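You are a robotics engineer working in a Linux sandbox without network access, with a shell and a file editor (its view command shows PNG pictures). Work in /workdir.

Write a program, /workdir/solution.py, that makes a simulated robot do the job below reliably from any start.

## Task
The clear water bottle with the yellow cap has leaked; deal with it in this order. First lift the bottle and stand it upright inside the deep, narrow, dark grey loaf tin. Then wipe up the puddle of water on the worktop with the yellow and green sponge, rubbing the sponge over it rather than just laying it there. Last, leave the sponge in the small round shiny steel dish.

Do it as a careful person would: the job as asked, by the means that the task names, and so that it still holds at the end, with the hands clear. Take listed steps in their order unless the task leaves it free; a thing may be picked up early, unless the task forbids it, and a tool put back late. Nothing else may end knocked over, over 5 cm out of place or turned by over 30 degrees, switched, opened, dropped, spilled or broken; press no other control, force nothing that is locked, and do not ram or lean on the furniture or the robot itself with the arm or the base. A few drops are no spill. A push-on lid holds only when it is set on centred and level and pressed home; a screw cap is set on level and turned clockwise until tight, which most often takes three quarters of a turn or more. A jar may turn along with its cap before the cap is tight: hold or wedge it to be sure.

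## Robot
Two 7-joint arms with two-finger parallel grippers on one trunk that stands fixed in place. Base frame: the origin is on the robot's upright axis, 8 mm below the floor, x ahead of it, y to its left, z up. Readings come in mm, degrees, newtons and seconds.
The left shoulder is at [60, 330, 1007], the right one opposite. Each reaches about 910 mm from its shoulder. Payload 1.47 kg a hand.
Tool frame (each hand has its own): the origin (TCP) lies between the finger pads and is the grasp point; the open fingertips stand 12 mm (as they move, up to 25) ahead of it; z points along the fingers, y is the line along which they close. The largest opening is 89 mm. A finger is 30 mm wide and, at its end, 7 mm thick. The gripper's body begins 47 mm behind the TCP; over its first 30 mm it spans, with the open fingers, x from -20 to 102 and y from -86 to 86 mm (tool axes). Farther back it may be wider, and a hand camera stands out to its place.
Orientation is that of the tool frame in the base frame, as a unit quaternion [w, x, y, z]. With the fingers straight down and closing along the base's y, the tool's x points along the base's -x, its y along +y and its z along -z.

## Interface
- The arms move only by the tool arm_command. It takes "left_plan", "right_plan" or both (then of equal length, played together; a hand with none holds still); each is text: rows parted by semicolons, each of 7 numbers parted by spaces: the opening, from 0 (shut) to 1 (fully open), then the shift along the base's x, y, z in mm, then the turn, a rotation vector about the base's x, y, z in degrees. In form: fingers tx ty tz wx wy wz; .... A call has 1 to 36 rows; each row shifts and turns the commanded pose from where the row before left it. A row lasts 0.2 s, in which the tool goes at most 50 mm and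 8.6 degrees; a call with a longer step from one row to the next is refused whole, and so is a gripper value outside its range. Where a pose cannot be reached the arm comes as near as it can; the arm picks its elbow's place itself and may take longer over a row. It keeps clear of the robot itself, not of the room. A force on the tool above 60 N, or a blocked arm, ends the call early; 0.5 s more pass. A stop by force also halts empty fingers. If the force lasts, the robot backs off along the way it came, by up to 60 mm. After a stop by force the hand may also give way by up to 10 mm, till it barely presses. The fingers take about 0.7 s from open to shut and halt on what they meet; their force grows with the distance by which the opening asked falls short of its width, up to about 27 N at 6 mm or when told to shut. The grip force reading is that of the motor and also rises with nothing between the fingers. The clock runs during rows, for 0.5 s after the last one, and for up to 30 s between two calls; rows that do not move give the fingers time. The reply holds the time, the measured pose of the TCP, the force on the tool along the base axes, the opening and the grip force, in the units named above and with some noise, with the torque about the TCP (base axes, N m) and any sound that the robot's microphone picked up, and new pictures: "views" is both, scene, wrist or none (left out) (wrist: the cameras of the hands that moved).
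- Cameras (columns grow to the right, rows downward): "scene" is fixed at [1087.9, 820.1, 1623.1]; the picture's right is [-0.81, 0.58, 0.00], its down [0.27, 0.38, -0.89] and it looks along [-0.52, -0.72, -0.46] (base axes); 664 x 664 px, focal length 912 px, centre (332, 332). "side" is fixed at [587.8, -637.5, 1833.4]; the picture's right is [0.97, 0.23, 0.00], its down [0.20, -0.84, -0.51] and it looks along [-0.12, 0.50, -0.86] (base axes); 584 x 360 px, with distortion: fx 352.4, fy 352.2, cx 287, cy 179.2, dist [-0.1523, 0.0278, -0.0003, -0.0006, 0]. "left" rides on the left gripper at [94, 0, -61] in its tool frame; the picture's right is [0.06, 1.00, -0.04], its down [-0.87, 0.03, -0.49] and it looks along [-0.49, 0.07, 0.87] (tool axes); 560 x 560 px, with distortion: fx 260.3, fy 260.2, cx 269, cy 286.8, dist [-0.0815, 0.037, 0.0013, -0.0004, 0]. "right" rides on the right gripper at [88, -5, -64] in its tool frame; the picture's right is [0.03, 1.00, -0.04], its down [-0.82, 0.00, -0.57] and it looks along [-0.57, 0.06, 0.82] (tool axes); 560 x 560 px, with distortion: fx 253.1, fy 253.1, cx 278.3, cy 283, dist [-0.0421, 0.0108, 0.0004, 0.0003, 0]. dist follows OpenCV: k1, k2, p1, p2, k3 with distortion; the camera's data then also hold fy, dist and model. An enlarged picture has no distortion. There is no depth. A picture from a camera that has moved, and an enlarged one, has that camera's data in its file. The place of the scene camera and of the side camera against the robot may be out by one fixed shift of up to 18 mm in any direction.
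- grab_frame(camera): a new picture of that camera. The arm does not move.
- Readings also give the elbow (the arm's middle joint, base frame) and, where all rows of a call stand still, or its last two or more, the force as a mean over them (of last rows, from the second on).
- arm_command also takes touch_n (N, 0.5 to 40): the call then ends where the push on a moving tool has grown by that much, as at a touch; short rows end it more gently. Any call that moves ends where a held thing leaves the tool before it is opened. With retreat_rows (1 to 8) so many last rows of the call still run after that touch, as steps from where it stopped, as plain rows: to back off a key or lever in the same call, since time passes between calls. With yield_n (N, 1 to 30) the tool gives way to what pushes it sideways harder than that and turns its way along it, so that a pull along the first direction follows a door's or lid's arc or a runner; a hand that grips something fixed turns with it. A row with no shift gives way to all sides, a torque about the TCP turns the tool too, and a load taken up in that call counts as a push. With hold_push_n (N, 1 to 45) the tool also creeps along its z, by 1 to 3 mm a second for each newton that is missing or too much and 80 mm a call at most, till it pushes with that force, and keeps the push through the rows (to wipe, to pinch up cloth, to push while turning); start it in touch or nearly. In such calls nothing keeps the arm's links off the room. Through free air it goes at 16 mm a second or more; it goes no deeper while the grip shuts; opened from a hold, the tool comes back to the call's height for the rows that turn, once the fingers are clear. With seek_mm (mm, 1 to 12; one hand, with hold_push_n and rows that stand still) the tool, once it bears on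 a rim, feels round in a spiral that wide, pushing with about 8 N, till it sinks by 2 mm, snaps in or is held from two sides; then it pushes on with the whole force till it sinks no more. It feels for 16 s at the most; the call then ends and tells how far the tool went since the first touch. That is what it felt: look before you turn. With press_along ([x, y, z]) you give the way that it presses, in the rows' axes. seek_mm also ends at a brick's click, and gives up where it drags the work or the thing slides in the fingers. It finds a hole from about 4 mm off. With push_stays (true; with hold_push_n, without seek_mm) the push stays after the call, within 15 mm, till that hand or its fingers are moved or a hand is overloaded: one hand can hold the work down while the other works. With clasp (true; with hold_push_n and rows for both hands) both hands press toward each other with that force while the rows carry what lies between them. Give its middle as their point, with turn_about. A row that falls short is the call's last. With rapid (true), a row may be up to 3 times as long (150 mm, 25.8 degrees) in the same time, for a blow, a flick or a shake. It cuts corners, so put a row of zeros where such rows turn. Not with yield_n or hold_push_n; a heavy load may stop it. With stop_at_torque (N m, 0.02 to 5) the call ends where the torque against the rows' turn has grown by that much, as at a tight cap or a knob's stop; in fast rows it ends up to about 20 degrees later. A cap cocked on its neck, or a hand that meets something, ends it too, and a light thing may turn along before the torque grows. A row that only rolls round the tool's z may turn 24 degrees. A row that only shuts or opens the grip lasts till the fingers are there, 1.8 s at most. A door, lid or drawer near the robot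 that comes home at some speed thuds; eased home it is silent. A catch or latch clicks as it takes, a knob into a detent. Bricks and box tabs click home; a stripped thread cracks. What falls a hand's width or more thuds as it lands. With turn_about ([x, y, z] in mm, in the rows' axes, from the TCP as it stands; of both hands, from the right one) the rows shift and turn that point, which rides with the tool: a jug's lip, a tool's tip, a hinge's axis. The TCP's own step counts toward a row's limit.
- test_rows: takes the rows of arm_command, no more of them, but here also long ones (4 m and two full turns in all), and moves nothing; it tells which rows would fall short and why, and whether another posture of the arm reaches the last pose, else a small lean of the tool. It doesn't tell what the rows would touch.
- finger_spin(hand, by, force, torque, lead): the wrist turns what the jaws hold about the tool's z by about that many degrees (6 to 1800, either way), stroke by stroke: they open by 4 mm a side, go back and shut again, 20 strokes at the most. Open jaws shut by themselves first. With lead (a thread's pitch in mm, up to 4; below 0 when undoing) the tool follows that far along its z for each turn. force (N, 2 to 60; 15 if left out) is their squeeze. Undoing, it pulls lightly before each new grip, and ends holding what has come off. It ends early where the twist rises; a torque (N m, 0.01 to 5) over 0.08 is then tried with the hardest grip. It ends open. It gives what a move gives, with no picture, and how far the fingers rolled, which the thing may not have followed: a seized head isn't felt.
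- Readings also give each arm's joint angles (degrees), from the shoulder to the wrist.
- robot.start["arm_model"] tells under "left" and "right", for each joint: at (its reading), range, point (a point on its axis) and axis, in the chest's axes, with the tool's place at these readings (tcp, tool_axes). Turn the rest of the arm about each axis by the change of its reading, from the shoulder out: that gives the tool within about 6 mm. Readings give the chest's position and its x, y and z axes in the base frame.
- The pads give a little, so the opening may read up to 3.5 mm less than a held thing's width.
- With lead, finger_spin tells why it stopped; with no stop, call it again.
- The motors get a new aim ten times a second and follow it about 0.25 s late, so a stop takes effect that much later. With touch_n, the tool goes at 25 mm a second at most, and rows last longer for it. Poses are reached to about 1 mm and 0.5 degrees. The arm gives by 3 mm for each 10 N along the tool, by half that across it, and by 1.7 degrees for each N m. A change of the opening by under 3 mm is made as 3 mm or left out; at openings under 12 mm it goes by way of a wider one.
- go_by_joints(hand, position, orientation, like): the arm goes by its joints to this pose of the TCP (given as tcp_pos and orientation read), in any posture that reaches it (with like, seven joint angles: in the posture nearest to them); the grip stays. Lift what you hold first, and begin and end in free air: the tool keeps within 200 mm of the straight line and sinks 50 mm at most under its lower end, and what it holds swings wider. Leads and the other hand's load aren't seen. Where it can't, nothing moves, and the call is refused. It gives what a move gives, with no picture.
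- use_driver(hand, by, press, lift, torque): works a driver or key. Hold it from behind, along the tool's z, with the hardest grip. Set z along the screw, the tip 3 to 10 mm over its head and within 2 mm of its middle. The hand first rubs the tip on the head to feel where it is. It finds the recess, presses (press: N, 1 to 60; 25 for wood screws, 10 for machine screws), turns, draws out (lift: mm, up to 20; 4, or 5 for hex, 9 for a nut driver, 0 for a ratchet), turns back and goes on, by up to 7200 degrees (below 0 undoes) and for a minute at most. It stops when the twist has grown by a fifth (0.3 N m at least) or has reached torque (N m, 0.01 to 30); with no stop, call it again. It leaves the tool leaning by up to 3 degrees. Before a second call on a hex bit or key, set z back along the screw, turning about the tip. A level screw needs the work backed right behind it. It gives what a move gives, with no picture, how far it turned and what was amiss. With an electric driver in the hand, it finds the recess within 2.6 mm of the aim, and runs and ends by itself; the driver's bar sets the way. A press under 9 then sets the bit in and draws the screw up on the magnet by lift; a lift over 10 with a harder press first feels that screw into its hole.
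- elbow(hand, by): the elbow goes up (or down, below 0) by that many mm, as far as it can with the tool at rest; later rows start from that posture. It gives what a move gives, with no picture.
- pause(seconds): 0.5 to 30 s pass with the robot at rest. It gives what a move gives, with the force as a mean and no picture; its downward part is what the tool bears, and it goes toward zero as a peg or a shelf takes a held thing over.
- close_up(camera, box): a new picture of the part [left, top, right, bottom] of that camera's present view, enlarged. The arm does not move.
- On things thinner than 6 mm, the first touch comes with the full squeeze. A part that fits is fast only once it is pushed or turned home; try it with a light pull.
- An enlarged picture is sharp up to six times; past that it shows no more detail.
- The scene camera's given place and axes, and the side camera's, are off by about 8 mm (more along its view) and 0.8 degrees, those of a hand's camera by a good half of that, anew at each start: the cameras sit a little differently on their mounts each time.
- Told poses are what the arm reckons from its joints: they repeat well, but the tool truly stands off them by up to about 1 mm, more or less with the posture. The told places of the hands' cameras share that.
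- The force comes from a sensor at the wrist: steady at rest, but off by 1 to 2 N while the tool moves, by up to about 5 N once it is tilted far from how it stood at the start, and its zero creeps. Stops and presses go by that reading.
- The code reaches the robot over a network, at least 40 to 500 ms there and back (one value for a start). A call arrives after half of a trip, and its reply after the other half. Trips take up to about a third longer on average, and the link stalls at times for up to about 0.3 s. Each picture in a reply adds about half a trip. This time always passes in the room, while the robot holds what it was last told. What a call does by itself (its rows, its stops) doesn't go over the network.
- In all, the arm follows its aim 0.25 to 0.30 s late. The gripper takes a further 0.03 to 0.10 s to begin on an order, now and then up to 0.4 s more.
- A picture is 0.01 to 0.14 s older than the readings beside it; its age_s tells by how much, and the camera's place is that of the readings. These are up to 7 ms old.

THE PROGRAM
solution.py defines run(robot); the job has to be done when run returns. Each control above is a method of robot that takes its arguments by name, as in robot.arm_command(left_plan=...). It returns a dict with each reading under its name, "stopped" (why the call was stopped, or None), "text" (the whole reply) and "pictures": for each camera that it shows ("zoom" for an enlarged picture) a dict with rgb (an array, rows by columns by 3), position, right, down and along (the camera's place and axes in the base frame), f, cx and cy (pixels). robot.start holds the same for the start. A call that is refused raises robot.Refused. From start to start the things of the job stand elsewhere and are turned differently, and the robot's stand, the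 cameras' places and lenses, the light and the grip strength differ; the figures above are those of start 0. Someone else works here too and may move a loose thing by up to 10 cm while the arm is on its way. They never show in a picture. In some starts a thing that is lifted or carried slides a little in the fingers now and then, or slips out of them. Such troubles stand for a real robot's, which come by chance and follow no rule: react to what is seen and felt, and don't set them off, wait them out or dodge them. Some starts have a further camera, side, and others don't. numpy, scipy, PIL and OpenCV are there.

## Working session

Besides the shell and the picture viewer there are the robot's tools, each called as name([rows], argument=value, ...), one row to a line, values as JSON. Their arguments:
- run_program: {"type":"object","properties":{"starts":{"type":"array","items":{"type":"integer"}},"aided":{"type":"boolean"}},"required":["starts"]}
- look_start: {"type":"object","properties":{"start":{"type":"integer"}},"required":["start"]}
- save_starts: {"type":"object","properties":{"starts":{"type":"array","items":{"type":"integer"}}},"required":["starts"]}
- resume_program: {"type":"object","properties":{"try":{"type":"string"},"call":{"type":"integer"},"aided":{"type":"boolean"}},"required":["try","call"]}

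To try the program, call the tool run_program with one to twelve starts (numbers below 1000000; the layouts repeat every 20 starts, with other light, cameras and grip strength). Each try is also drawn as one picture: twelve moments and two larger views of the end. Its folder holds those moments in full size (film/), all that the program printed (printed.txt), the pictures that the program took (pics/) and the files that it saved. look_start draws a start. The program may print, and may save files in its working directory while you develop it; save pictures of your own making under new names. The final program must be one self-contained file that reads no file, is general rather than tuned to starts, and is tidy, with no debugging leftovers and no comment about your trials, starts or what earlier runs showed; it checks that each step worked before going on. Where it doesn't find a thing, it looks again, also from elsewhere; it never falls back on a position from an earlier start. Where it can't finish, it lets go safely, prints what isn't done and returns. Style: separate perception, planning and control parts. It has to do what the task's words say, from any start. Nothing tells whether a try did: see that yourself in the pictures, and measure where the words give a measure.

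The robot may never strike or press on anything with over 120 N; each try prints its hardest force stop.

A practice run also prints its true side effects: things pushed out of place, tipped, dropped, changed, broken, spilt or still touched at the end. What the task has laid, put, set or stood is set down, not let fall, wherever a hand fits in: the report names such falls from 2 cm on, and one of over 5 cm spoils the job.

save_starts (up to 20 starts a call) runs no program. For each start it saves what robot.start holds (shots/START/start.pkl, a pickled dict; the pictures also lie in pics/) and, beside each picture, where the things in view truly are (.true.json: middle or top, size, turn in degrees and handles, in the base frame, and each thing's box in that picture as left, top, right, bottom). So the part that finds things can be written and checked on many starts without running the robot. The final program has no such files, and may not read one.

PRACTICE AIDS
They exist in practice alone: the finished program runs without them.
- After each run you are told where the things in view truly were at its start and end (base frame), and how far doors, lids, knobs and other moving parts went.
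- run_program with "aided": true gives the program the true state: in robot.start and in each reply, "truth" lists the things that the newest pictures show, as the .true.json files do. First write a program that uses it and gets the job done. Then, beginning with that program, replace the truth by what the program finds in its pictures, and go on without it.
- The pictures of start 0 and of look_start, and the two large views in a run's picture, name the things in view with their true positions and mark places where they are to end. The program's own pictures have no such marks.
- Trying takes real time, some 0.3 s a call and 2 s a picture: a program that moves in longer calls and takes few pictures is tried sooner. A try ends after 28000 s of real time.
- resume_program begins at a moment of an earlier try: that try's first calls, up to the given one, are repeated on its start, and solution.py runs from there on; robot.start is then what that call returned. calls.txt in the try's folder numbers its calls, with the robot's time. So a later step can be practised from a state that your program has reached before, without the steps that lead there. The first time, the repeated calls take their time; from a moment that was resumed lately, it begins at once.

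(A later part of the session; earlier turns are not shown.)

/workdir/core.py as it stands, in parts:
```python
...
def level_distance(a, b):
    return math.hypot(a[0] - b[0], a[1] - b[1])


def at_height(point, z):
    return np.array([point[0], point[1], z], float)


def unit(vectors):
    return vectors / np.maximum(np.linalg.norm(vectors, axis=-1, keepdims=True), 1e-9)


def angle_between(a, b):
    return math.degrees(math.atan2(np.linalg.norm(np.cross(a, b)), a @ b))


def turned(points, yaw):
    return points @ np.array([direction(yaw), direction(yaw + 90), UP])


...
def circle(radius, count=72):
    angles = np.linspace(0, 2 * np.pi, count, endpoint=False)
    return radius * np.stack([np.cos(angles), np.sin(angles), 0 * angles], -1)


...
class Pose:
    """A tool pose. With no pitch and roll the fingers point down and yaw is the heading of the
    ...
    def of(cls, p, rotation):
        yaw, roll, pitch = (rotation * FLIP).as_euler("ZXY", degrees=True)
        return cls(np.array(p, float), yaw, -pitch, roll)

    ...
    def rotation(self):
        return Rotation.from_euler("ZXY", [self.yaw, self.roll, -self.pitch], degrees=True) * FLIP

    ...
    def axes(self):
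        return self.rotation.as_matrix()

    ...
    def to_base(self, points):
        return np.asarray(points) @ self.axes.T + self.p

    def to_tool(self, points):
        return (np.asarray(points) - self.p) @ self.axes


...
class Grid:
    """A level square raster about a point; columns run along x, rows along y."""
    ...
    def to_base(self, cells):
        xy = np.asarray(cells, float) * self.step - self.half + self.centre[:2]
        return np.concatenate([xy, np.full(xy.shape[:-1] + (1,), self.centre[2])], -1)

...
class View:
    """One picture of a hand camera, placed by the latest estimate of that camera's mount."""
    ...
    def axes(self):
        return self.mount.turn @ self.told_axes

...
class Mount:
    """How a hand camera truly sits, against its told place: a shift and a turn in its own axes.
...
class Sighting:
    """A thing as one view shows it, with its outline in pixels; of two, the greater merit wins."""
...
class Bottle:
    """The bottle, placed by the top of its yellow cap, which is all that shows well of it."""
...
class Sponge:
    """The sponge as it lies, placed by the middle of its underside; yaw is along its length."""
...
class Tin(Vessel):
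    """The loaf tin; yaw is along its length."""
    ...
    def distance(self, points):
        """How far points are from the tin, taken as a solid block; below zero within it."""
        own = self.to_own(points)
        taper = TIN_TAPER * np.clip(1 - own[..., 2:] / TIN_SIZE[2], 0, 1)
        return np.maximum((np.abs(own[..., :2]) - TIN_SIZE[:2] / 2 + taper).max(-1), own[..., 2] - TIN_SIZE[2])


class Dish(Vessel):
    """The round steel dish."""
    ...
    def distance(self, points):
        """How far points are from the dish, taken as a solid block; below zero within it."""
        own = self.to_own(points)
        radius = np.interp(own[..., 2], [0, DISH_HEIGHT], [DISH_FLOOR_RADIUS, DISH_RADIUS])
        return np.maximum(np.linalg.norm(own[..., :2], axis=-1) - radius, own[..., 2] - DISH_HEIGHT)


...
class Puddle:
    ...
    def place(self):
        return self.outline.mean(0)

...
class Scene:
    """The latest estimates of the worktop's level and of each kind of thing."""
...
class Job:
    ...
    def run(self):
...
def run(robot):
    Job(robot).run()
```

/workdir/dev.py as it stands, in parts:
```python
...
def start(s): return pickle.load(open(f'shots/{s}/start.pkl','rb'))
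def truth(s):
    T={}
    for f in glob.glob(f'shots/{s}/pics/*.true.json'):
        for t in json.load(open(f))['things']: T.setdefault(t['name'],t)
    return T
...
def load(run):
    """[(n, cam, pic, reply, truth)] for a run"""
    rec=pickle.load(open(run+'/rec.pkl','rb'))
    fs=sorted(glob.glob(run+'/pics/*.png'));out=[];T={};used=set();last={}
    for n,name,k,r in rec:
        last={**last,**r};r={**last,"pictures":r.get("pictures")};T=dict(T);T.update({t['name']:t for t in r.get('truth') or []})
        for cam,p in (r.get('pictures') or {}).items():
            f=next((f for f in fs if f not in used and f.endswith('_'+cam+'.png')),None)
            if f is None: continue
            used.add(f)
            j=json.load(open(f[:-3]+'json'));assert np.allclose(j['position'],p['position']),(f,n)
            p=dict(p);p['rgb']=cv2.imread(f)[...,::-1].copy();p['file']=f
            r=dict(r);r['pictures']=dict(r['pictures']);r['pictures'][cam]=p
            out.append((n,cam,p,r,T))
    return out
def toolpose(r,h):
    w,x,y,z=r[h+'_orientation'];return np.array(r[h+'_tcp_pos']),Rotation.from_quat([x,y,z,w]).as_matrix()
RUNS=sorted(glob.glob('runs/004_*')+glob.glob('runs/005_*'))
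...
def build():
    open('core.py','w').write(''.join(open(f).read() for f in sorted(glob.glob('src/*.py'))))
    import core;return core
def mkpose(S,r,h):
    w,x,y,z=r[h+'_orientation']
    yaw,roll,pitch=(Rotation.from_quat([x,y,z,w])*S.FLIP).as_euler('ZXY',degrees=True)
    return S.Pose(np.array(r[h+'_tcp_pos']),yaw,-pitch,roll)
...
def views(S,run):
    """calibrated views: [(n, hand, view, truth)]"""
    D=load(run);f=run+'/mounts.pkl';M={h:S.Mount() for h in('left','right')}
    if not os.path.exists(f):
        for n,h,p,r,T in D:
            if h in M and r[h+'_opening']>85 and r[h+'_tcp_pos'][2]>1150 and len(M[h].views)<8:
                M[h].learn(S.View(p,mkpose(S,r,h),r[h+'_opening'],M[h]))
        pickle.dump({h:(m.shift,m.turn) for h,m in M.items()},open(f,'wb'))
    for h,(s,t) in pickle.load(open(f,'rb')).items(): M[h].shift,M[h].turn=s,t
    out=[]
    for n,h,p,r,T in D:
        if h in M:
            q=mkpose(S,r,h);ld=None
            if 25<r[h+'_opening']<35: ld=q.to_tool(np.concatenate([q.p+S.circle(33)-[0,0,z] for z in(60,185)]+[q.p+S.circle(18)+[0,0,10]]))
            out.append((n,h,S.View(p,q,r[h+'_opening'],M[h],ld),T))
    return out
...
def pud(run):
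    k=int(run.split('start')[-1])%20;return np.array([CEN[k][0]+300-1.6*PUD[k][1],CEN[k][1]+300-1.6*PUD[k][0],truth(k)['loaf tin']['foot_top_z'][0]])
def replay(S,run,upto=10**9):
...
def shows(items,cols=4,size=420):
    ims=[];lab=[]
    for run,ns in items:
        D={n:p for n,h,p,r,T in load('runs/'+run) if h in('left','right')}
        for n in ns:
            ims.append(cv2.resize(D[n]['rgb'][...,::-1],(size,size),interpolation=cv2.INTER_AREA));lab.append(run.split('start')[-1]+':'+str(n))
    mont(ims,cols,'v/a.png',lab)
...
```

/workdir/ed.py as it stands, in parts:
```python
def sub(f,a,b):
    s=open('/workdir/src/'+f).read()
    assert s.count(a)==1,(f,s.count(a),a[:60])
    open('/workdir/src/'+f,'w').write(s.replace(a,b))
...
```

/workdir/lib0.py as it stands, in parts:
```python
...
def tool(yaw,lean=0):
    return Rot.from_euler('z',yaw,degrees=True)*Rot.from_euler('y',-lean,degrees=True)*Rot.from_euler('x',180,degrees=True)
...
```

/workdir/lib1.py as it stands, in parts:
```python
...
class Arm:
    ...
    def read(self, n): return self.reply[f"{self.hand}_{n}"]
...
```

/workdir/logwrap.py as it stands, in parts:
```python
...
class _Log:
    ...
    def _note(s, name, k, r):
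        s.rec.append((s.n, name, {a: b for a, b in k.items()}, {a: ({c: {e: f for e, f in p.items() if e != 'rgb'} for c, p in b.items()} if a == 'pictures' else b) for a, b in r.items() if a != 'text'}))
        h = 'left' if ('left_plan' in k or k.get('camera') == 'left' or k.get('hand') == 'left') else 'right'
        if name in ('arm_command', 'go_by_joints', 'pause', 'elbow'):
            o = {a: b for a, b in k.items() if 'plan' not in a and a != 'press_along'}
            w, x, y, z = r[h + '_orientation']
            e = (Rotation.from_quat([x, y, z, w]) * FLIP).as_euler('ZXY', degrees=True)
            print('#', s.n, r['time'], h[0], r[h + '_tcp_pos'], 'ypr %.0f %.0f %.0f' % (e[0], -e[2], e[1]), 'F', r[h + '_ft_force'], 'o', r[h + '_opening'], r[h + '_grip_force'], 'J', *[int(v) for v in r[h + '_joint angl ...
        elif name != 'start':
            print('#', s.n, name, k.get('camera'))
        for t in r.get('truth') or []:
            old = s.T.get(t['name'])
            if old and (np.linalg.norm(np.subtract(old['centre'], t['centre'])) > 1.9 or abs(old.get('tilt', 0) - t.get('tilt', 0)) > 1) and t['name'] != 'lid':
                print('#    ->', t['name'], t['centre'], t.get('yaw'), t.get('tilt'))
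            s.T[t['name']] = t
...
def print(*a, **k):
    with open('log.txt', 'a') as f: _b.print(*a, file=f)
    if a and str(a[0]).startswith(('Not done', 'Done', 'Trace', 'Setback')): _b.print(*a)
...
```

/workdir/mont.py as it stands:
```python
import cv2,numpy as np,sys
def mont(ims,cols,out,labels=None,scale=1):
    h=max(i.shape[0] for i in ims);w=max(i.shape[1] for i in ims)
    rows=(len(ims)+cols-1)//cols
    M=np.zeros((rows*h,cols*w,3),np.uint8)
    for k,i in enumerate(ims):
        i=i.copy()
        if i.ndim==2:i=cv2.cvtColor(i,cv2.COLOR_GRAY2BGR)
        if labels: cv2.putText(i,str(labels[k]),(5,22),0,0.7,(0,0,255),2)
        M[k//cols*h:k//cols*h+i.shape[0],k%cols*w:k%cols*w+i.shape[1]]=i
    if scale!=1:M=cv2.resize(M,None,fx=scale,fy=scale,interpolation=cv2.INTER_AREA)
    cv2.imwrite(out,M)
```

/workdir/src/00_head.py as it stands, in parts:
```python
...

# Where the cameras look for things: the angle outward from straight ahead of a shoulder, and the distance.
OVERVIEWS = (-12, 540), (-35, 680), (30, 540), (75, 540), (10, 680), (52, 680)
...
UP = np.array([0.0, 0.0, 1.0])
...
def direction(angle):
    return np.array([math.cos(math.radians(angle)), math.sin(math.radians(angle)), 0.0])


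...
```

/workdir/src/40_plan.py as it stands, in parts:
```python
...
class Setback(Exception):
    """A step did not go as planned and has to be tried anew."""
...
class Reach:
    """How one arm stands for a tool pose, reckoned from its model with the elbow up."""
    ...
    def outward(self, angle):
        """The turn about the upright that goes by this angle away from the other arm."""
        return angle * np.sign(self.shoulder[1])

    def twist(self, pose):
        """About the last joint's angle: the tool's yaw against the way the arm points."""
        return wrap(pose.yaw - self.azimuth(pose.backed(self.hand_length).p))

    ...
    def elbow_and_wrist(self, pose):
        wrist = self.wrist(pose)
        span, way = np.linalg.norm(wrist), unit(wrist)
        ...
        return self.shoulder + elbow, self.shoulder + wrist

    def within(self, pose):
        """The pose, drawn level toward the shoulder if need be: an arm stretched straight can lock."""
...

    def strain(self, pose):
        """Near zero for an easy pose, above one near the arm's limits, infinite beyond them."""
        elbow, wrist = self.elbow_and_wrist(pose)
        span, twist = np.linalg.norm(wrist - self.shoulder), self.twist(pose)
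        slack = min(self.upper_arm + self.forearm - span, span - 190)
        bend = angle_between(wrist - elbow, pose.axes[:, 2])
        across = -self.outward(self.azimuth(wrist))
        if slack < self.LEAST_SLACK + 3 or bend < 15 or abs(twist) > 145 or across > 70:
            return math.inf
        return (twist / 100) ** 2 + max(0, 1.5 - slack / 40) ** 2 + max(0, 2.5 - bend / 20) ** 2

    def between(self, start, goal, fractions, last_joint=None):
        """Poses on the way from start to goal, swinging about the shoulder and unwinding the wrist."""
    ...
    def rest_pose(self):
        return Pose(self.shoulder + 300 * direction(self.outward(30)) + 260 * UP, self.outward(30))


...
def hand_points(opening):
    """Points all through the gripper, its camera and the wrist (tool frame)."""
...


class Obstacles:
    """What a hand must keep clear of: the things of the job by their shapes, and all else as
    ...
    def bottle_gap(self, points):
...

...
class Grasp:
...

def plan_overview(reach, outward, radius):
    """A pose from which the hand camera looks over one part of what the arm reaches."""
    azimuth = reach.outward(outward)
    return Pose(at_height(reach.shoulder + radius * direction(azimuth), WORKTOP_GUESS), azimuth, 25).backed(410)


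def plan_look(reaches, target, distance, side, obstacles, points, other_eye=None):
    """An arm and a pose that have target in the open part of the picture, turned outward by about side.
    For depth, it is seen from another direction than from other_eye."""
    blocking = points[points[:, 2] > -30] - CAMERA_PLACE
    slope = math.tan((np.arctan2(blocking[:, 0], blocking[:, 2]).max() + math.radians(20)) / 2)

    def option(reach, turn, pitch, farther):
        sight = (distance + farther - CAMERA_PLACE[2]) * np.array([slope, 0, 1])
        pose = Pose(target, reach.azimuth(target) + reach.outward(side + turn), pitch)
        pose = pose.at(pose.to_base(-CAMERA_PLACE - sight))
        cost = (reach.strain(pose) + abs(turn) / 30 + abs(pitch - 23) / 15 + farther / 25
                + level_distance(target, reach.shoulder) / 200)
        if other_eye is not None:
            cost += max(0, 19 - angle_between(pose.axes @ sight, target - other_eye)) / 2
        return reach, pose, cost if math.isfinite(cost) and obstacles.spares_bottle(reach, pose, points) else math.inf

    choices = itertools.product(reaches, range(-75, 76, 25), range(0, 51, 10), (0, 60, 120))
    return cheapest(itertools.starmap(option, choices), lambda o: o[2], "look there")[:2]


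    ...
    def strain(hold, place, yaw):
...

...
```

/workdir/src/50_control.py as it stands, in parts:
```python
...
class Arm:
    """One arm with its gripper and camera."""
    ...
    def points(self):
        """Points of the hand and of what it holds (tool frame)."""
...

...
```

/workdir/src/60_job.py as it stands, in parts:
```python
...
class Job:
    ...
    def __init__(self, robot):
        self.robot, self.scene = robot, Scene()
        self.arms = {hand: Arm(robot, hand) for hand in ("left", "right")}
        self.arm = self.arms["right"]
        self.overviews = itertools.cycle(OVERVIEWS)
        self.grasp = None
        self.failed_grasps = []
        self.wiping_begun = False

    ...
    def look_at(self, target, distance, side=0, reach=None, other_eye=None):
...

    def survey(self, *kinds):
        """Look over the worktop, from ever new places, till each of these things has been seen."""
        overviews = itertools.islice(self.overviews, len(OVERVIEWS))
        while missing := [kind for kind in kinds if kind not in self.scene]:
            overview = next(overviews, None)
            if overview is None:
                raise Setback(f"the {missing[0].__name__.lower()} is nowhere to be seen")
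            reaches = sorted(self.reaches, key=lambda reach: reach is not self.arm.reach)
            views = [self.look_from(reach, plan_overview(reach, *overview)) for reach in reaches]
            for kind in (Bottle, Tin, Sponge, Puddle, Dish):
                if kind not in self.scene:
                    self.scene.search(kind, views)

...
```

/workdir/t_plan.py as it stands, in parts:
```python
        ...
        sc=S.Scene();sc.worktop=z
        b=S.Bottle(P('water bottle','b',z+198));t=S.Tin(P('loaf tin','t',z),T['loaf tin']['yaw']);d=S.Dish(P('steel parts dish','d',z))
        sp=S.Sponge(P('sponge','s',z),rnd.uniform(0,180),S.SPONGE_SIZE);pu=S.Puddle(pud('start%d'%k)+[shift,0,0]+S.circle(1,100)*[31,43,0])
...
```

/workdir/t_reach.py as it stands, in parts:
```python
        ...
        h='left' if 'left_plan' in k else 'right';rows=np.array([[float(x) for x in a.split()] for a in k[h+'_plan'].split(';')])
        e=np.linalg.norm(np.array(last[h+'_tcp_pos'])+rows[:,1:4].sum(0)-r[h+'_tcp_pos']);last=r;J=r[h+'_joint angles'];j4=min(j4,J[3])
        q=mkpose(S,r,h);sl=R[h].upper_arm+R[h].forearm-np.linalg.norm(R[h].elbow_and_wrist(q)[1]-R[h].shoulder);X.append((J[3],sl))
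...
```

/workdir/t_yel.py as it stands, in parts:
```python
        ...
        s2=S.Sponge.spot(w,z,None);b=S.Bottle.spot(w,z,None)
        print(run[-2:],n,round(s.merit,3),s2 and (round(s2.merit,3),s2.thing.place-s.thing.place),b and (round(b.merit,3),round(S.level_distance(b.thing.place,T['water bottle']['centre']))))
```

```bash
cd /workdir && export OMP_NUM_THREADS=1 OPENBLAS_NUM_THREADS=1 && cat > t_mock.py <<'E'
from dev import *
import types,collections
from dataclasses import replace
S=build();rnd=np.random.default_rng(int(sys.argv[1]));ROT={4:50,8:-40}
ST={k:start(k) for k in range(20)};TR={k:truth(k) for k in range(20)}
for s in ST.values(): s['pictures']={}
S.Obstacles.clutter=lambda s,p:0*p[...,0,0]
W={};OUT=[];S.print=lambda *a:OUT.append(a[0])
class V:
    def __init__(s,q): s.tool=q;s.position=q.to_base(S.CAMERA_PLACE)
    def sees(s,p):
        d=s.tool.to_tool(p)-S.CAMERA_PLACE;a=np.degrees(np.arctan2(d[0],d[2]));z=d@[-.52,0,.85]
        return z>0 and -48<a<12 and abs(d[1]/z)<.85 and S.unit(s.position-p)[2]>.66
S.Arm.look=lambda s:V(s.pose)
for K in (S.Bottle,S.Tin,S.Dish,S.Sponge,S.Puddle):
    K.spot=classmethod(lambda c,v,w,l:S.Sighting(W[c],v,None,.2) if v.sees(W[c].place) else None);K.shows_in=lambda s,v:True;K.fitted=lambda s,o:(s,0)
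S.Bottle.sag=lambda s,v:0;S.Puddle.wet_share=lambda s,v:0 if v.sees(s.place) else 1;S.WIPE_ROUNDS=1
class Robot:
    class Refused(Exception): pass
    def __init__(s,st): s.start=st;s.r=dict(st);s.R={h:S.Reach(st,h) for h in('left','right')};s.held=None;s.m=collections.defaultdict(lambda:(1e9,));s.n=0
    def note(s,k,v): s.m[k]=min(s.m[k],(round(float(v)),s.n))
    def arm_command(s,touch_n=None,hold_push_n=None,press_along=None,**k):
        (h,plan),=k.items();h=h[:-5];r=s.r=dict(s.r);R=s.R[h];q=mkpose(S,r,h);r['stopped']=None;s.n+=1;o='left' if h=='right' else 'right';qo=mkpose(S,r,o)
        bones=lambda R,q:np.concatenate([np.linspace(a,b,8) for a,b in zip([R.shoulder,*R.elbow_and_wrist(q)],[*R.elbow_and_wrist(q),q.p])]);bo=bones(s.R[o],qo)
        for row in plan.split(';'):
            f,*d=map(float,row.split());d=np.array(d)
            if np.linalg.norm(d[:3])>50 or np.linalg.norm(d[3:])>8.6: raise s.Refused('long row %s'%d)
            q=S.Pose.of(q.p+d[:3],Rotation.from_rotvec(d[3:],degrees=True)*q.rotation)
            if s.held and f>.7: s.held=None
            if not s.held and f<.6:
                K=S.Bottle if f==0 else S.Sponge;s.held=(K,q.to_tool(W[K].place),W[K].place[2],W[K].yaw-q.yaw)
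            r[h+'_opening']=max(f*89,30);r[h+'_grip_force']=5.*bool(s.held)
            if s.held: W[s.held[0]]=replace(W[s.held[0]],place=q.to_base(s.held[1]),yaw=s.held[3]+q.yaw)
            if hold_push_n and rnd.random()<.8: continue
            e,w=R.elbow_and_wrist(q);sp=np.linalg.norm(w-R.shoulder);P=q.to_base(S.hand_points(round(r[h+'_opening'])));b=bones(R,q)
            s.note('slack',R.upper_arm+R.forearm-sp);s.note('span',sp);s.note('axis',S.level_distance(w,R.shoulder));s.note('bend',S.angle_between(w-e,q.axes[:,2]));s.note('twist',-abs(R.twist(q)) if s.n>4 else 0)
            s.note('arms',np.linalg.norm(b[:,None]-bo,axis=2).min());s.note('tin',W[S.Tin].distance(P).min());s.note('top',P[:,2].min()-W[S.Tin].place[2])
            ob=S.Obstacles(types.SimpleNamespace(worktop=0,things=W,views=[],sightings={}));s.note('armbottle',ob.bottle_gap(b[:16]))
            if S.level_distance(q.p,W[S.Bottle].place)>45: s.note('bottle',ob.bottle_gap(P))
            if s.held and s.held[0] is S.Sponge: s.note('bottle',ob.bottle_gap(W[S.Sponge].solid));s.note('tin',W[S.Tin].distance(W[S.Sponge].solid).min())
            if touch_n and s.held and W[s.held[0]].place[2]<s.held[2]: r['stopped']='touch';break
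        x,y,z,w=q.rotation.as_quat();r[h+'_orientation']=[w,x,y,z];r[h+'_tcp_pos']=q.p;r[h+'_joint angles']=[0]*6+[R.twist_sign*R.twist(q)]
        if VERB: print(s.n,h,q.p,round(q.yaw),round(q.pitch),r[h+'_opening'])
        return r
LIM=dict(slack=4,span=185,axis=70,bend=14,twist=-160,arms=150,tin=1,top=3,armbottle=60,bottle=12);ALL=collections.defaultdict(list);VERB=0
for it in range(int(sys.argv[2])):
    i,j=rnd.integers(20),rnd.choice(list(range(20))+[4,8]*2);sh=np.array([rnd.choice([0,0,-100]),rnd.normal(0,40),0])*(j not in ROT);ys=rnd.uniform(0,180);sd=rnd.integers(1e9)
    if len(sys.argv)>3:
        if it!=int(sys.argv[3]): continue
        VERB=1
    a=ROT.get(j,0)-ROT.get(i,0);T=TR[i];pj=pud('start%d'%j)+sh;z=pj[2]
    P=lambda n,zz:S.at_height(pj+S.turned(np.array(T[n]['centre'])-pud('start%d'%i),a),zz)
    W.clear();W.update({type(x):x for x in(S.Bottle(P('water bottle',z+196)),S.Tin(P('loaf tin',z),T['loaf tin']['yaw']+a),S.Dish(P('steel parts dish',z)),S.Sponge(P('sponge',z),ys,S.SPONGE_SIZE),S.Puddle(pj+S.turned(S.circle(1,100)*[31,43,0],a)))})
    W0={k.__name__[0]:tuple(int(x) for x in v.place[:2]) for k,v in W.items()};OUT.clear();rb=Robot(ST[j]);keep=rnd;rnd=np.random.default_rng(sd);S.run(rb);rnd=keep
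    bad={k:v for k,v in rb.m.items() if v[0]<LIM[k]};[ALL[k].append(v[0]) for k,v in rb.m.items()]
    if bad or OUT!=['Done.']: print(it,i,j,sh[0],bad,OUT[0] if OUT!=['Done.'] else '',OUT[-1][:4],W0)
print({k:np.percentile(v,[0,10,50]).tolist() for k,v in ALL.items()})
E
time python t_mock.py 0 120
```

```text
3 7 4 0.0 {'axis': (5, 59)}  Done {'B': (745, 28), 'T': (523, 317), 'D': (172, 564), 'S': (498, 646), 'P': (385, 438)}
4 1 4 0.0 {'axis': (16, 31)}  Done {'B': (694, 245), 'T': (516, 311), 'D': (207, 564), 'S': (499, 651), 'P': (385, 438)}
6 5 14 -100.0 {'axis': (14, 44)}  Done {'B': (438, -403), 'T': (336, -117), 'D': (361, 391), 'S': (569, 151), 'P': (381, 82)}
7 7 16 -100.0 {} Setback: the bottle is nowhere to be seen Not  {'B': (321, -449), 'T': (400, -93), 'D': (364, 333), 'S': (636, 136), 'P': (404, 89)}
8 2 13 -100.0 {'axis': (8, 14)}  Done {'B': (355, -507), 'T': (447, -133), 'D': (444, 297), 'S': (616, 117), 'P': (444, 33)}
9 9 17 -100.0 {'axis': (25, 8)}  Done {'B': (420, -299), 'T': (492, -73), 'D': (483, 256), 'S': (695, 160), 'P': (484, 93)}
11 7 7 -100.0 {} Setback: the bottle is nowhere to be seen Not  {'B': (335, -387), 'T': (414, -31), 'D': (378, 395), 'S': (650, 198), 'P': (418, 151)}
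12 1 9 -100.0 {'axis': (54, 44)}  Done {'B': (474, -275), 'T': (411, -96), 'D': (406, 302), 'S': (660, 134), 'P': (425, 84)}
14 9 8 -0.0 {} Setback: the bottle is nowhere to be seen Not  {'B': (135, -556), 'T': (335, -430), 'D': (541, -171), 'S': (641, -381), 'P': (436, -297)}
15 8 8 0.0 {'axis': (26, 14)}  Done {'B': (59, -648), 'T': (331, -436), 'D': (514, -123), 'S': (706, -430), 'P': (436, -297)}
16 5 8 -0.0 {'axis': (45, 59)}  Done {'B': (168, -706), 'T': (274, -422), 'D': (620, -48), 'S': (625, -365), 'P': (436, -297)}
18 8 11 -100.0 {} Setback: the bottle is nowhere to be seen Not  {'B': (347, -349), 'T': (419, -12), 'D': (358, 345), 'S': (702, 233), 'P': (411, 162)}
19 0 11 -100.0 {'axis': (56, 44)}  Done {'B': (385, -339), 'T': (400, -2), 'D': (410, 329), 'S': (584, 239), 'P': (411, 169)}
21 18 4 0.0 {} Setback: the bottle is nowhere to be seen Not  {'B': (729, 212), 'T': (495, 308), 'D': (172, 625), 'S': (431, 633), 'P': (385, 438)}
22 13 8 -0.0 {'axis': (13, 59)}  Done {'B': (203, -618), 'T': (295, -436), 'D': (597, -169), 'S': (614, -374), 'P': (436, -297)}
23 16 4 0.0 {} Setback: the bottle is nowhere to be seen Not  {'B': (797, 177), 'T': (483, 334), 'D': (117, 654), 'S': (430, 639), 'P': (385, 438)}
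25 2 4 -0.0 {'axis': (11, 50)}  Done {'B': (742, 23), 'T': (515, 334), 'D': (183, 609), 'S': (431, 625), 'P': (385, 438)}
27 0 4 -0.0 {'axis': (31, 27)}  Done {'B': (759, 91), 'T': (510, 319), 'D': (262, 540), 'S': (443, 616), 'P': (385, 438)}
28 10 8 -0.0 {} Setback: the bottle is nowhere to be seen Not  {'B': (127, -561), 'T': (323, -438), 'D': (474, -134), 'S': (692, -455), 'P': (436, -297)}
31 2 18 0.0 {'axis': (50, 8)}  Done {'B': (423, -462), 'T': (515, -88), 'D': (512, 342), 'S': (684, 162), 'P': (512, 78)}
35 0 8 -0.0 {'axis': (5, 16)}  Done {'B': (89, -670), 'T': (317, -422), 'D': (538, -174), 'S': (614, -355), 'P': (436, -297)}
40 0 7 -100.0 {'axis': (63, 44)}  Done {'B': (392, -343), 'T': (407, -6), 'D': (417, 325), 'S': (591, 235), 'P': (418, 165)}
42 1 4 0.0 {'axis': (16, 31)}  Done {'B': (694, 245), 'T': (516, 311), 'D': (207, 564), 'S': (499, 651), 'P': (385, 438)}
43 10 8 0.0 {} Setback: the bottle is nowhere to be seen Not  {'B': (127, -561), 'T': (323, -438), 'D': (474, -134), 'S': (692, -455), 'P': (436, -297)}
44 19 5 0.0 {} Setback: the bottle is nowhere to be seen Not  {'B': (358, -376), 'T': (458, -81), 'D': (484, 322), 'S': (672, 133), 'P': (501, 74)}
45 16 4 -0.0 {} Setback: the bottle is nowhere to be seen Not  {'B': (797, 177), 'T': (483, 334), 'D': (117, 654), 'S': (430, 639), 'P': (385, 438)}
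46 14 13 -100.0 {'axis': (23, 44)}  Done {'B': (507, -421), 'T': (470, -134), 'D': (375, 299), 'S': (553, 107), 'P': (444, 38)}
49 3 8 -0.0 {} Setback: the bottle is nowhere to be seen Not  {'B': (26, -645), 'T': (329, -435), 'D': (548, -157), 'S': (652, -387), 'P': (436, -297)}
50 12 8 -0.0 {'axis': (3, 14)}  Done {'B': (17, -675), 'T': (323, -377), 'D': (552, -91), 'S': (617, -397), 'P': (436, -297)}
53 11 8 0.0 {'axis': (1, 14)}  Done {'B': (111, -726), 'T': (304, -433), 'D': (660, -113), 'S': (661, -444), 'P': (436, -297)}
55 19 11 0.0 {} Setback: the bottle is nowhere to be seen Not  {'B': (368, -335), 'T': (468, -40), 'D': (494, 363), 'S': (682, 174), 'P': (511, 116)}
62 2 11 0.0 {'axis': (46, 8)}  Done {'B': (422, -452), 'T': (514, -78), 'D': (511, 352), 'S': (683, 172), 'P': (511, 87)}
64 12 19 -100.0 {'axis': (27, 49)}  Done {'B': (345, -489), 'T': (388, -64), 'D': (379, 301), 'S': (626, 109), 'P': (423, 69)}
68 6 8 0.0 {'axis': (0, 26)}  Done {'B': (124, -649), 'T': (286, -423), 'D': (496, -152), 'S': (561, -324), 'P': (436, -297)}
69 10 8 0.0 {} Setback: the bottle is nowhere to be seen Not  {'B': (127, -561), 'T': (323, -438), 'D': (474, -134), 'S': (692, -455), 'P': (436, -297)}
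71 5 9 -100.0 {'axis': (52, 44)}  Done {'B': (482, -455), 'T': (380, -169), 'D': (405, 339), 'S': (613, 99), 'P': (425, 30)}
75 15 12 0.0 {} Setback: the bottle is nowhere to be seen Not  {'B': (613, -668), 'T': (555, -295), 'D': (456, 101), 'S': (693, -26), 'P': (559, -114)}
76 14 18 -100.0 {'axis': (23, 21)}  Done {'B': (475, -417), 'T': (438, -130), 'D': (343, 303), 'S': (521, 111), 'P': (412, 42)}
79 3 16 0.0 {'axis': (20, 8)}  Done {'B': (414, -372), 'T': (511, -17), 'D': (500, 336), 'S': (728, 226), 'P': (504, 157)}
80 4 8 0.0 {} Setback: the bottle is nowhere to be seen Not  {'B': (144, -609), 'T': (292, -390), 'D': (632, -35), 'S': (687, -434), 'P': (436, -297)}
83 14 9 -100.0 {'axis': (2, 44)}  Done {'B': (488, -376), 'T': (451, -89), 'D': (356, 344), 'S': (534, 152), 'P': (425, 83)}
85 15 4 0.0 {} Setback: the bottle is nowhere to be seen Not  {'B': (844, 124), 'T': (521, 319), 'D': (153, 498), 'S': (404, 598), 'P': (385, 438)}
88 9 8 0.0 {} Setback: the bottle is nowhere to be seen Not  {'B': (135, -556), 'T': (335, -430), 'D': (541, -171), 'S': (641, -381), 'P': (436, -297)}
90 9 11 0.0 {'axis': (51, 8)}  Done {'B': (447, -335), 'T': (519, -109), 'D': (510, 220), 'S': (722, 124), 'P': (511, 56)}
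91 12 2 -100.0 {'axis': (46, 14)}  Done {'B': (365, -560), 'T': (408, -135), 'D': (399, 230), 'S': (646, 38), 'P': (443, -1)}
92 10 19 0.0 {'axis': (66, 8)}  Done {'B': (456, -396), 'T': (527, -176), 'D': (447, 153), 'S': (821, 47), 'P': (523, 4)}
95 14 18 -100.0 {'axis': (2, 45)}  Done {'B': (475, -411), 'T': (438, -124), 'D': (343, 309), 'S': (521, 117), 'P': (412, 48)}
96 2 4 0.0 {'axis': (11, 50)}  Done {'B': (742, 23), 'T': (515, 334), 'D': (183, 609), 'S': (431, 625), 'P': (385, 438)}
97 19 9 -100.0 {} Setback: the bottle is nowhere to be seen Not  {'B': (282, -404), 'T': (382, -109), 'D': (408, 294), 'S': (596, 105), 'P': (425, 47)}
98 2 0 -100.0 {'axis': (62, 14)}  Done {'B': (381, -566), 'T': (473, -192), 'D': (470, 238), 'S': (642, 58), 'P': (470, -25)}
100 12 17 -100.0 {'axis': (33, 8)}  Done {'B': (406, -460), 'T': (449, -35), 'D': (440, 330), 'S': (687, 138), 'P': (484, 98)}
101 9 4 0.0 {'axis': (31, 25)}  Done {'B': (645, 137), 'T': (518, 337), 'D': (259, 543), 'S': (469, 643), 'P': (385, 438)}
103 3 5 0.0 {'axis': (25, 8)}  Done {'B': (410, -416), 'T': (507, -61), 'D': (496, 292), 'S': (724, 182), 'P': (501, 113)}
107 3 8 -0.0 {} Setback: the bottle is nowhere to be seen Not  {'B': (26, -645), 'T': (329, -435), 'D': (548, -157), 'S': (652, -387), 'P': (436, -297)}
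108 16 4 0.0 {} Setback: the bottle is nowhere to be seen Not  {'B': (797, 177), 'T': (483, 334), 'D': (117, 654), 'S': (430, 639), 'P': (385, 438)}
109 3 10 -100.0 {'axis': (68, 13)}  Done {'B': (331, -485), 'T': (428, -130), 'D': (417, 223), 'S': (645, 113), 'P': (422, 44)}
110 7 8 0.0 {'axis': (12, 14)}  Done {'B': (26, -656), 'T': (315, -434), 'D': (562, -84), 'S': (644, -410), 'P': (436, -297)}
{'slack': [5.0, 15.0, 51.0], 'span': [231.0, 262.5, 312.0], 'axis': [0.0, 13.9, 107.0], 'bend': [19.0, 38.9, 50.0], 'twist': [-106.0, -89.0, -78.0], 'arms': [208.0, 238.0, 295.0], 'tin': [4.0, 9.0, 23.0], 'top': [5.0, 6.0, 6.0], 'armbottle': [80.0, 97.4, 160.0], 'bottle': [21.0, 29.0, 40.5]}
real	5m17.922s
user	5m5.456s
sys	0m12.358s
```

```bash
cd /workdir && export OMP_NUM_THREADS=1 OPENBLAS_NUM_THREADS=1 && cat > t_cover.py <<'E'
from dev import *
S=build()
def fake(st,h,q):
    q0=mkpose(S,st,h);p=dict(st['pictures'][h]);A=np.array([p[k] for k in('right','down','along')])@q0.axes@q.axes.T
    p.update(position=q.to_base(q0.to_tool(p['position'])),right=A[0],down=A[1],along=A[2]);return S.View(p,q,88.8,S.Mount())
ST=[start(k) for k in range(20)]
G=S.Grid(np.array([0,0,0.]),1000,10);P=G.points[:,90:]
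def cover(v,kind):
    z,r,st={'cap':(1108,22,38),'sponge':(940,60,38),'dish':(946,70,42),'tin':(980,90,42)}[kind];Q=P+[0,0,z]
    return np.all([v.shows(Q+d) for d in S.circle(r,6)],0)&(S.unit(v.position-Q)[...,2]>np.sin(np.radians(st)))
def draw(OV):
    ims=[];ks=np.argsort([-min(s['pictures'][h]['f'] for h in('left','right')) for s in ST])[:3]
    VV=[[fake(ST[k],h,S.Reach(ST[k],h).within(S.plan_overview(S.Reach(ST[k],h),*o))) for o in OV for h in('left','right')] for k in ks]
    print([round(S.Reach(ST[0],'left').strain(S.plan_overview(S.Reach(ST[0],'left'),*o)),1) for o in OV])
    for kind,name in (('cap','water bottle'),('sponge','sponge'),('dish','steel parts dish'),('tin','loaf tin')):
        c=np.min([np.sum([cover(v,kind) for v in V],0) for V in VV],0)
        im=np.array([(60,60,60),(80,160,255),(150,230,200),(255,255,255)],np.uint8)[np.minimum(c,3)];im=cv2.resize(im,None,fx=3,fy=3,interpolation=0)
        for k in range(20):
            x,y,_=truth(k)[name]['centre'];cv2.circle(im,(int((x+100)*.3),int((y+1000)*.3)),2,(255,0,0),-1)
        for y in(-330,330):
            for r in(8,300,750): cv2.circle(im,(48,int((y+1000)*.3)),int(r*.3),(0,0,255))
        ims.append(im)
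    mont(ims,4,'v/a.png',['cap','sponge','dish','tin'])
if __name__=='__main__':
    print(sorted(round(s['pictures'][h]['f']) for s in ST for h in('left','right')));draw(S.OVERVIEWS)
E
rm -f v/a.png; python t_cover.py
```

```text
[234, 237, 238, 240, 242, 243, 243, 251, 253, 253, 257, 258, 259, 259, 260, 264, 265, 270, 274, 276, 278, 281, 282, 283, 286, 287, 287, 288, 290, 291, 295, 296, 301, 302, 302, 306, 307, 310, 311, 313]
[np.float64(0.0), np.float64(0.0), np.float64(0.0), np.float64(0.0), np.float64(0.0), np.float64(0.0)]
```

View /workdir/v/a.png

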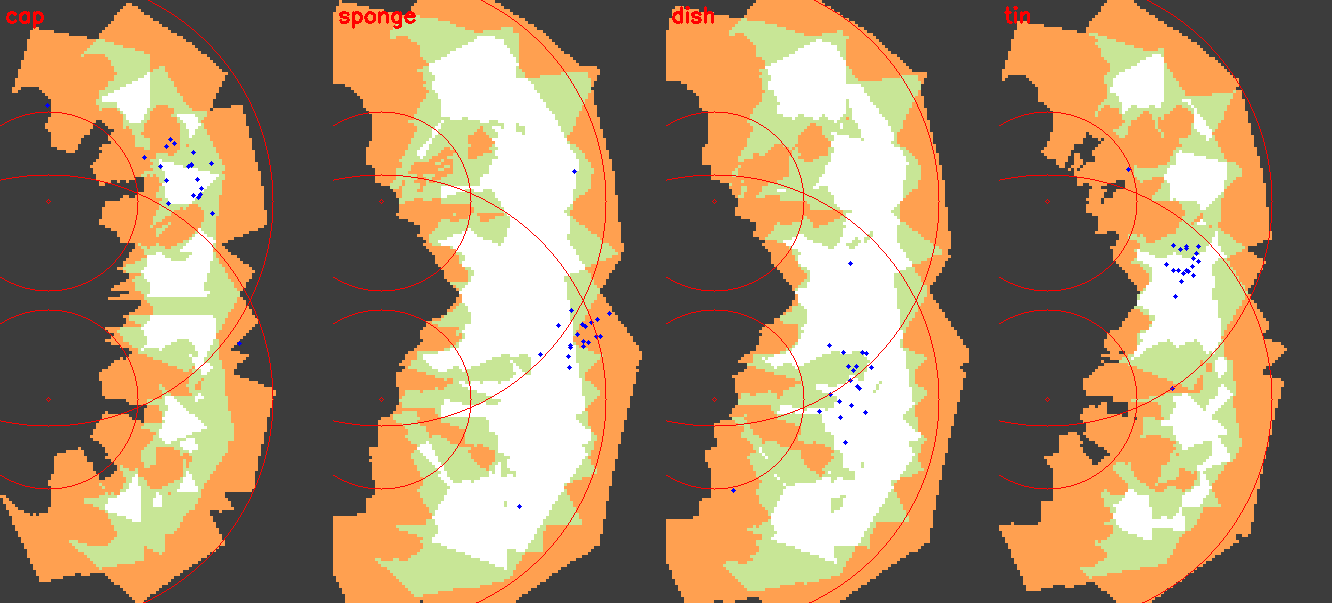

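```bash
cd /workdir && export OMP_NUM_THREADS=1 OPENBLAS_NUM_THREADS=1 && python - <<'E'
from ed import *
between('40_plan.py','def plan_overview(','def plan_look(','')
between('00_head.py','# Where the cameras look','\n\n# =====','''# Where the cameras search: the angle outward from straight ahead of a shoulder, and the distance from it.
SEARCH_SPOTS = ((-12, 480), (25, 420), (-25, 700), (80, 400), (40, 580), (0, 740),
                (-5, 300), (50, 300), (105, 320), (-45, 520), (35, 740), (80, 640))
''')
sub('40_plan.py','''        return Pose(self.shoulder + 300 * direction(self.outward(30)) + 260 * UP, self.outward(30))''',
'''        return Pose(self.spot(30, 300, self.shoulder[2] + 260), self.outward(30))''')
sub('40_plan.py','''    def twist(self, pose):''','''    def spot(self, outward, radius, z):
        return at_height(self.shoulder + radius * direction(self.outward(outward)), z)

    def twist(self, pose):''')
sub('40_plan.py','''        return (twist / 100) ** 2 + max(0, 1.5 - slack / 40) ** 2 + max(0, 2.5 - bend / 20) ** 2
''','''        shortfalls = 1.5 - slack / 40, 2.5 - bend / 20, 2 - level_distance(wrist, self.shoulder) / 60
        return (twist / 100) ** 2 + sum(max(0, shortfall) ** 2 for shortfall in shortfalls)
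''')
sub('60_job.py','self.overviews = itertools.cycle(OVERVIEWS)','self.search_spots = itertools.cycle(SEARCH_SPOTS)')
between('60_job.py','        overviews = itertools.islice','            for kind in (Bottle, Tin, Sponge','''        spots = itertools.islice(self.search_spots, len(SEARCH_SPOTS))
        while missing := [kind for kind in kinds if kind not in self.scene]:
            spot = next(spots, None)
            if spot is None:
                raise Setback(f"the {missing[0].__name__.lower()} is nowhere to be seen")
            reaches = sorted(self.reaches, key=lambda reach: reach is not self.arm.reach)
            views = [self.look_at(reach.spot(*spot, self.scene.worktop), 400, 0, reach) for reach in reaches]
''')
s=open('t_cover.py').read()
s=s.replace("S.Reach(ST[k],h).within(S.plan_overview(S.Reach(ST[k],h),*o))","ov(S.Reach(ST[k],h),o)").replace("print([round(S.Reach(ST[0],'left').strain(S.plan_overview(S.Reach(ST[0],'left'),*o)),1) for o in OV])","R=S.Reach(ST[0],'left');[print(o,q.p,round(q.yaw-o[0]),q.pitch,round(R.strain(q),1)) for o in OV for q in[ov(R,o)]]").replace('S.OVERVIEWS','S.SEARCH_SPOTS').replace("def draw","def ov(R,o): return S.plan_look([R],R.spot(*o,914),400,0,S.Obstacles(S.Scene()),S.hand_points(89))[1]\ndef draw").replace("print(sorted(round(s['pictures'][h]['f']) for s in ST for h in('left','right')));","")
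open('t_cover.py','w').write(s)
E
rm -f v/a.png; python t_cover.py
```

```text
(-12, 480) [ 409.2  255.6 1294.9] 0 20 0.0
(25, 420) [ 329.1  455.3 1294.9] 0 20 0.0
(-25, 700) [ 524.6  113.1 1267.7] 0 30 0.0
(80, 400) [ 108.1  602.5 1294.9] 0 20 0.0
(40, 580) [ 410.   623.5 1294.9] 0 20 0.0
(0, 740) [ 612.7  329.8 1267.7] 0 30 0.0
(-5, 300) [ 304.   308.5 1310.5] 0 10 0.0
(50, 300) [ 217.5  517.5 1310.5] 0 10 0.0
(105, 320) [  -8.6  585.7 1310.5] 0 10 0.0
(-45, 520) [ 340.7   49.1 1294.9] 0 20 0.0
(35, 740) [ 512.7  646.8 1267.7] 0 30 0.0
(80, 640) [ 138.6  775.6 1267.7] 0 30 0.0
```

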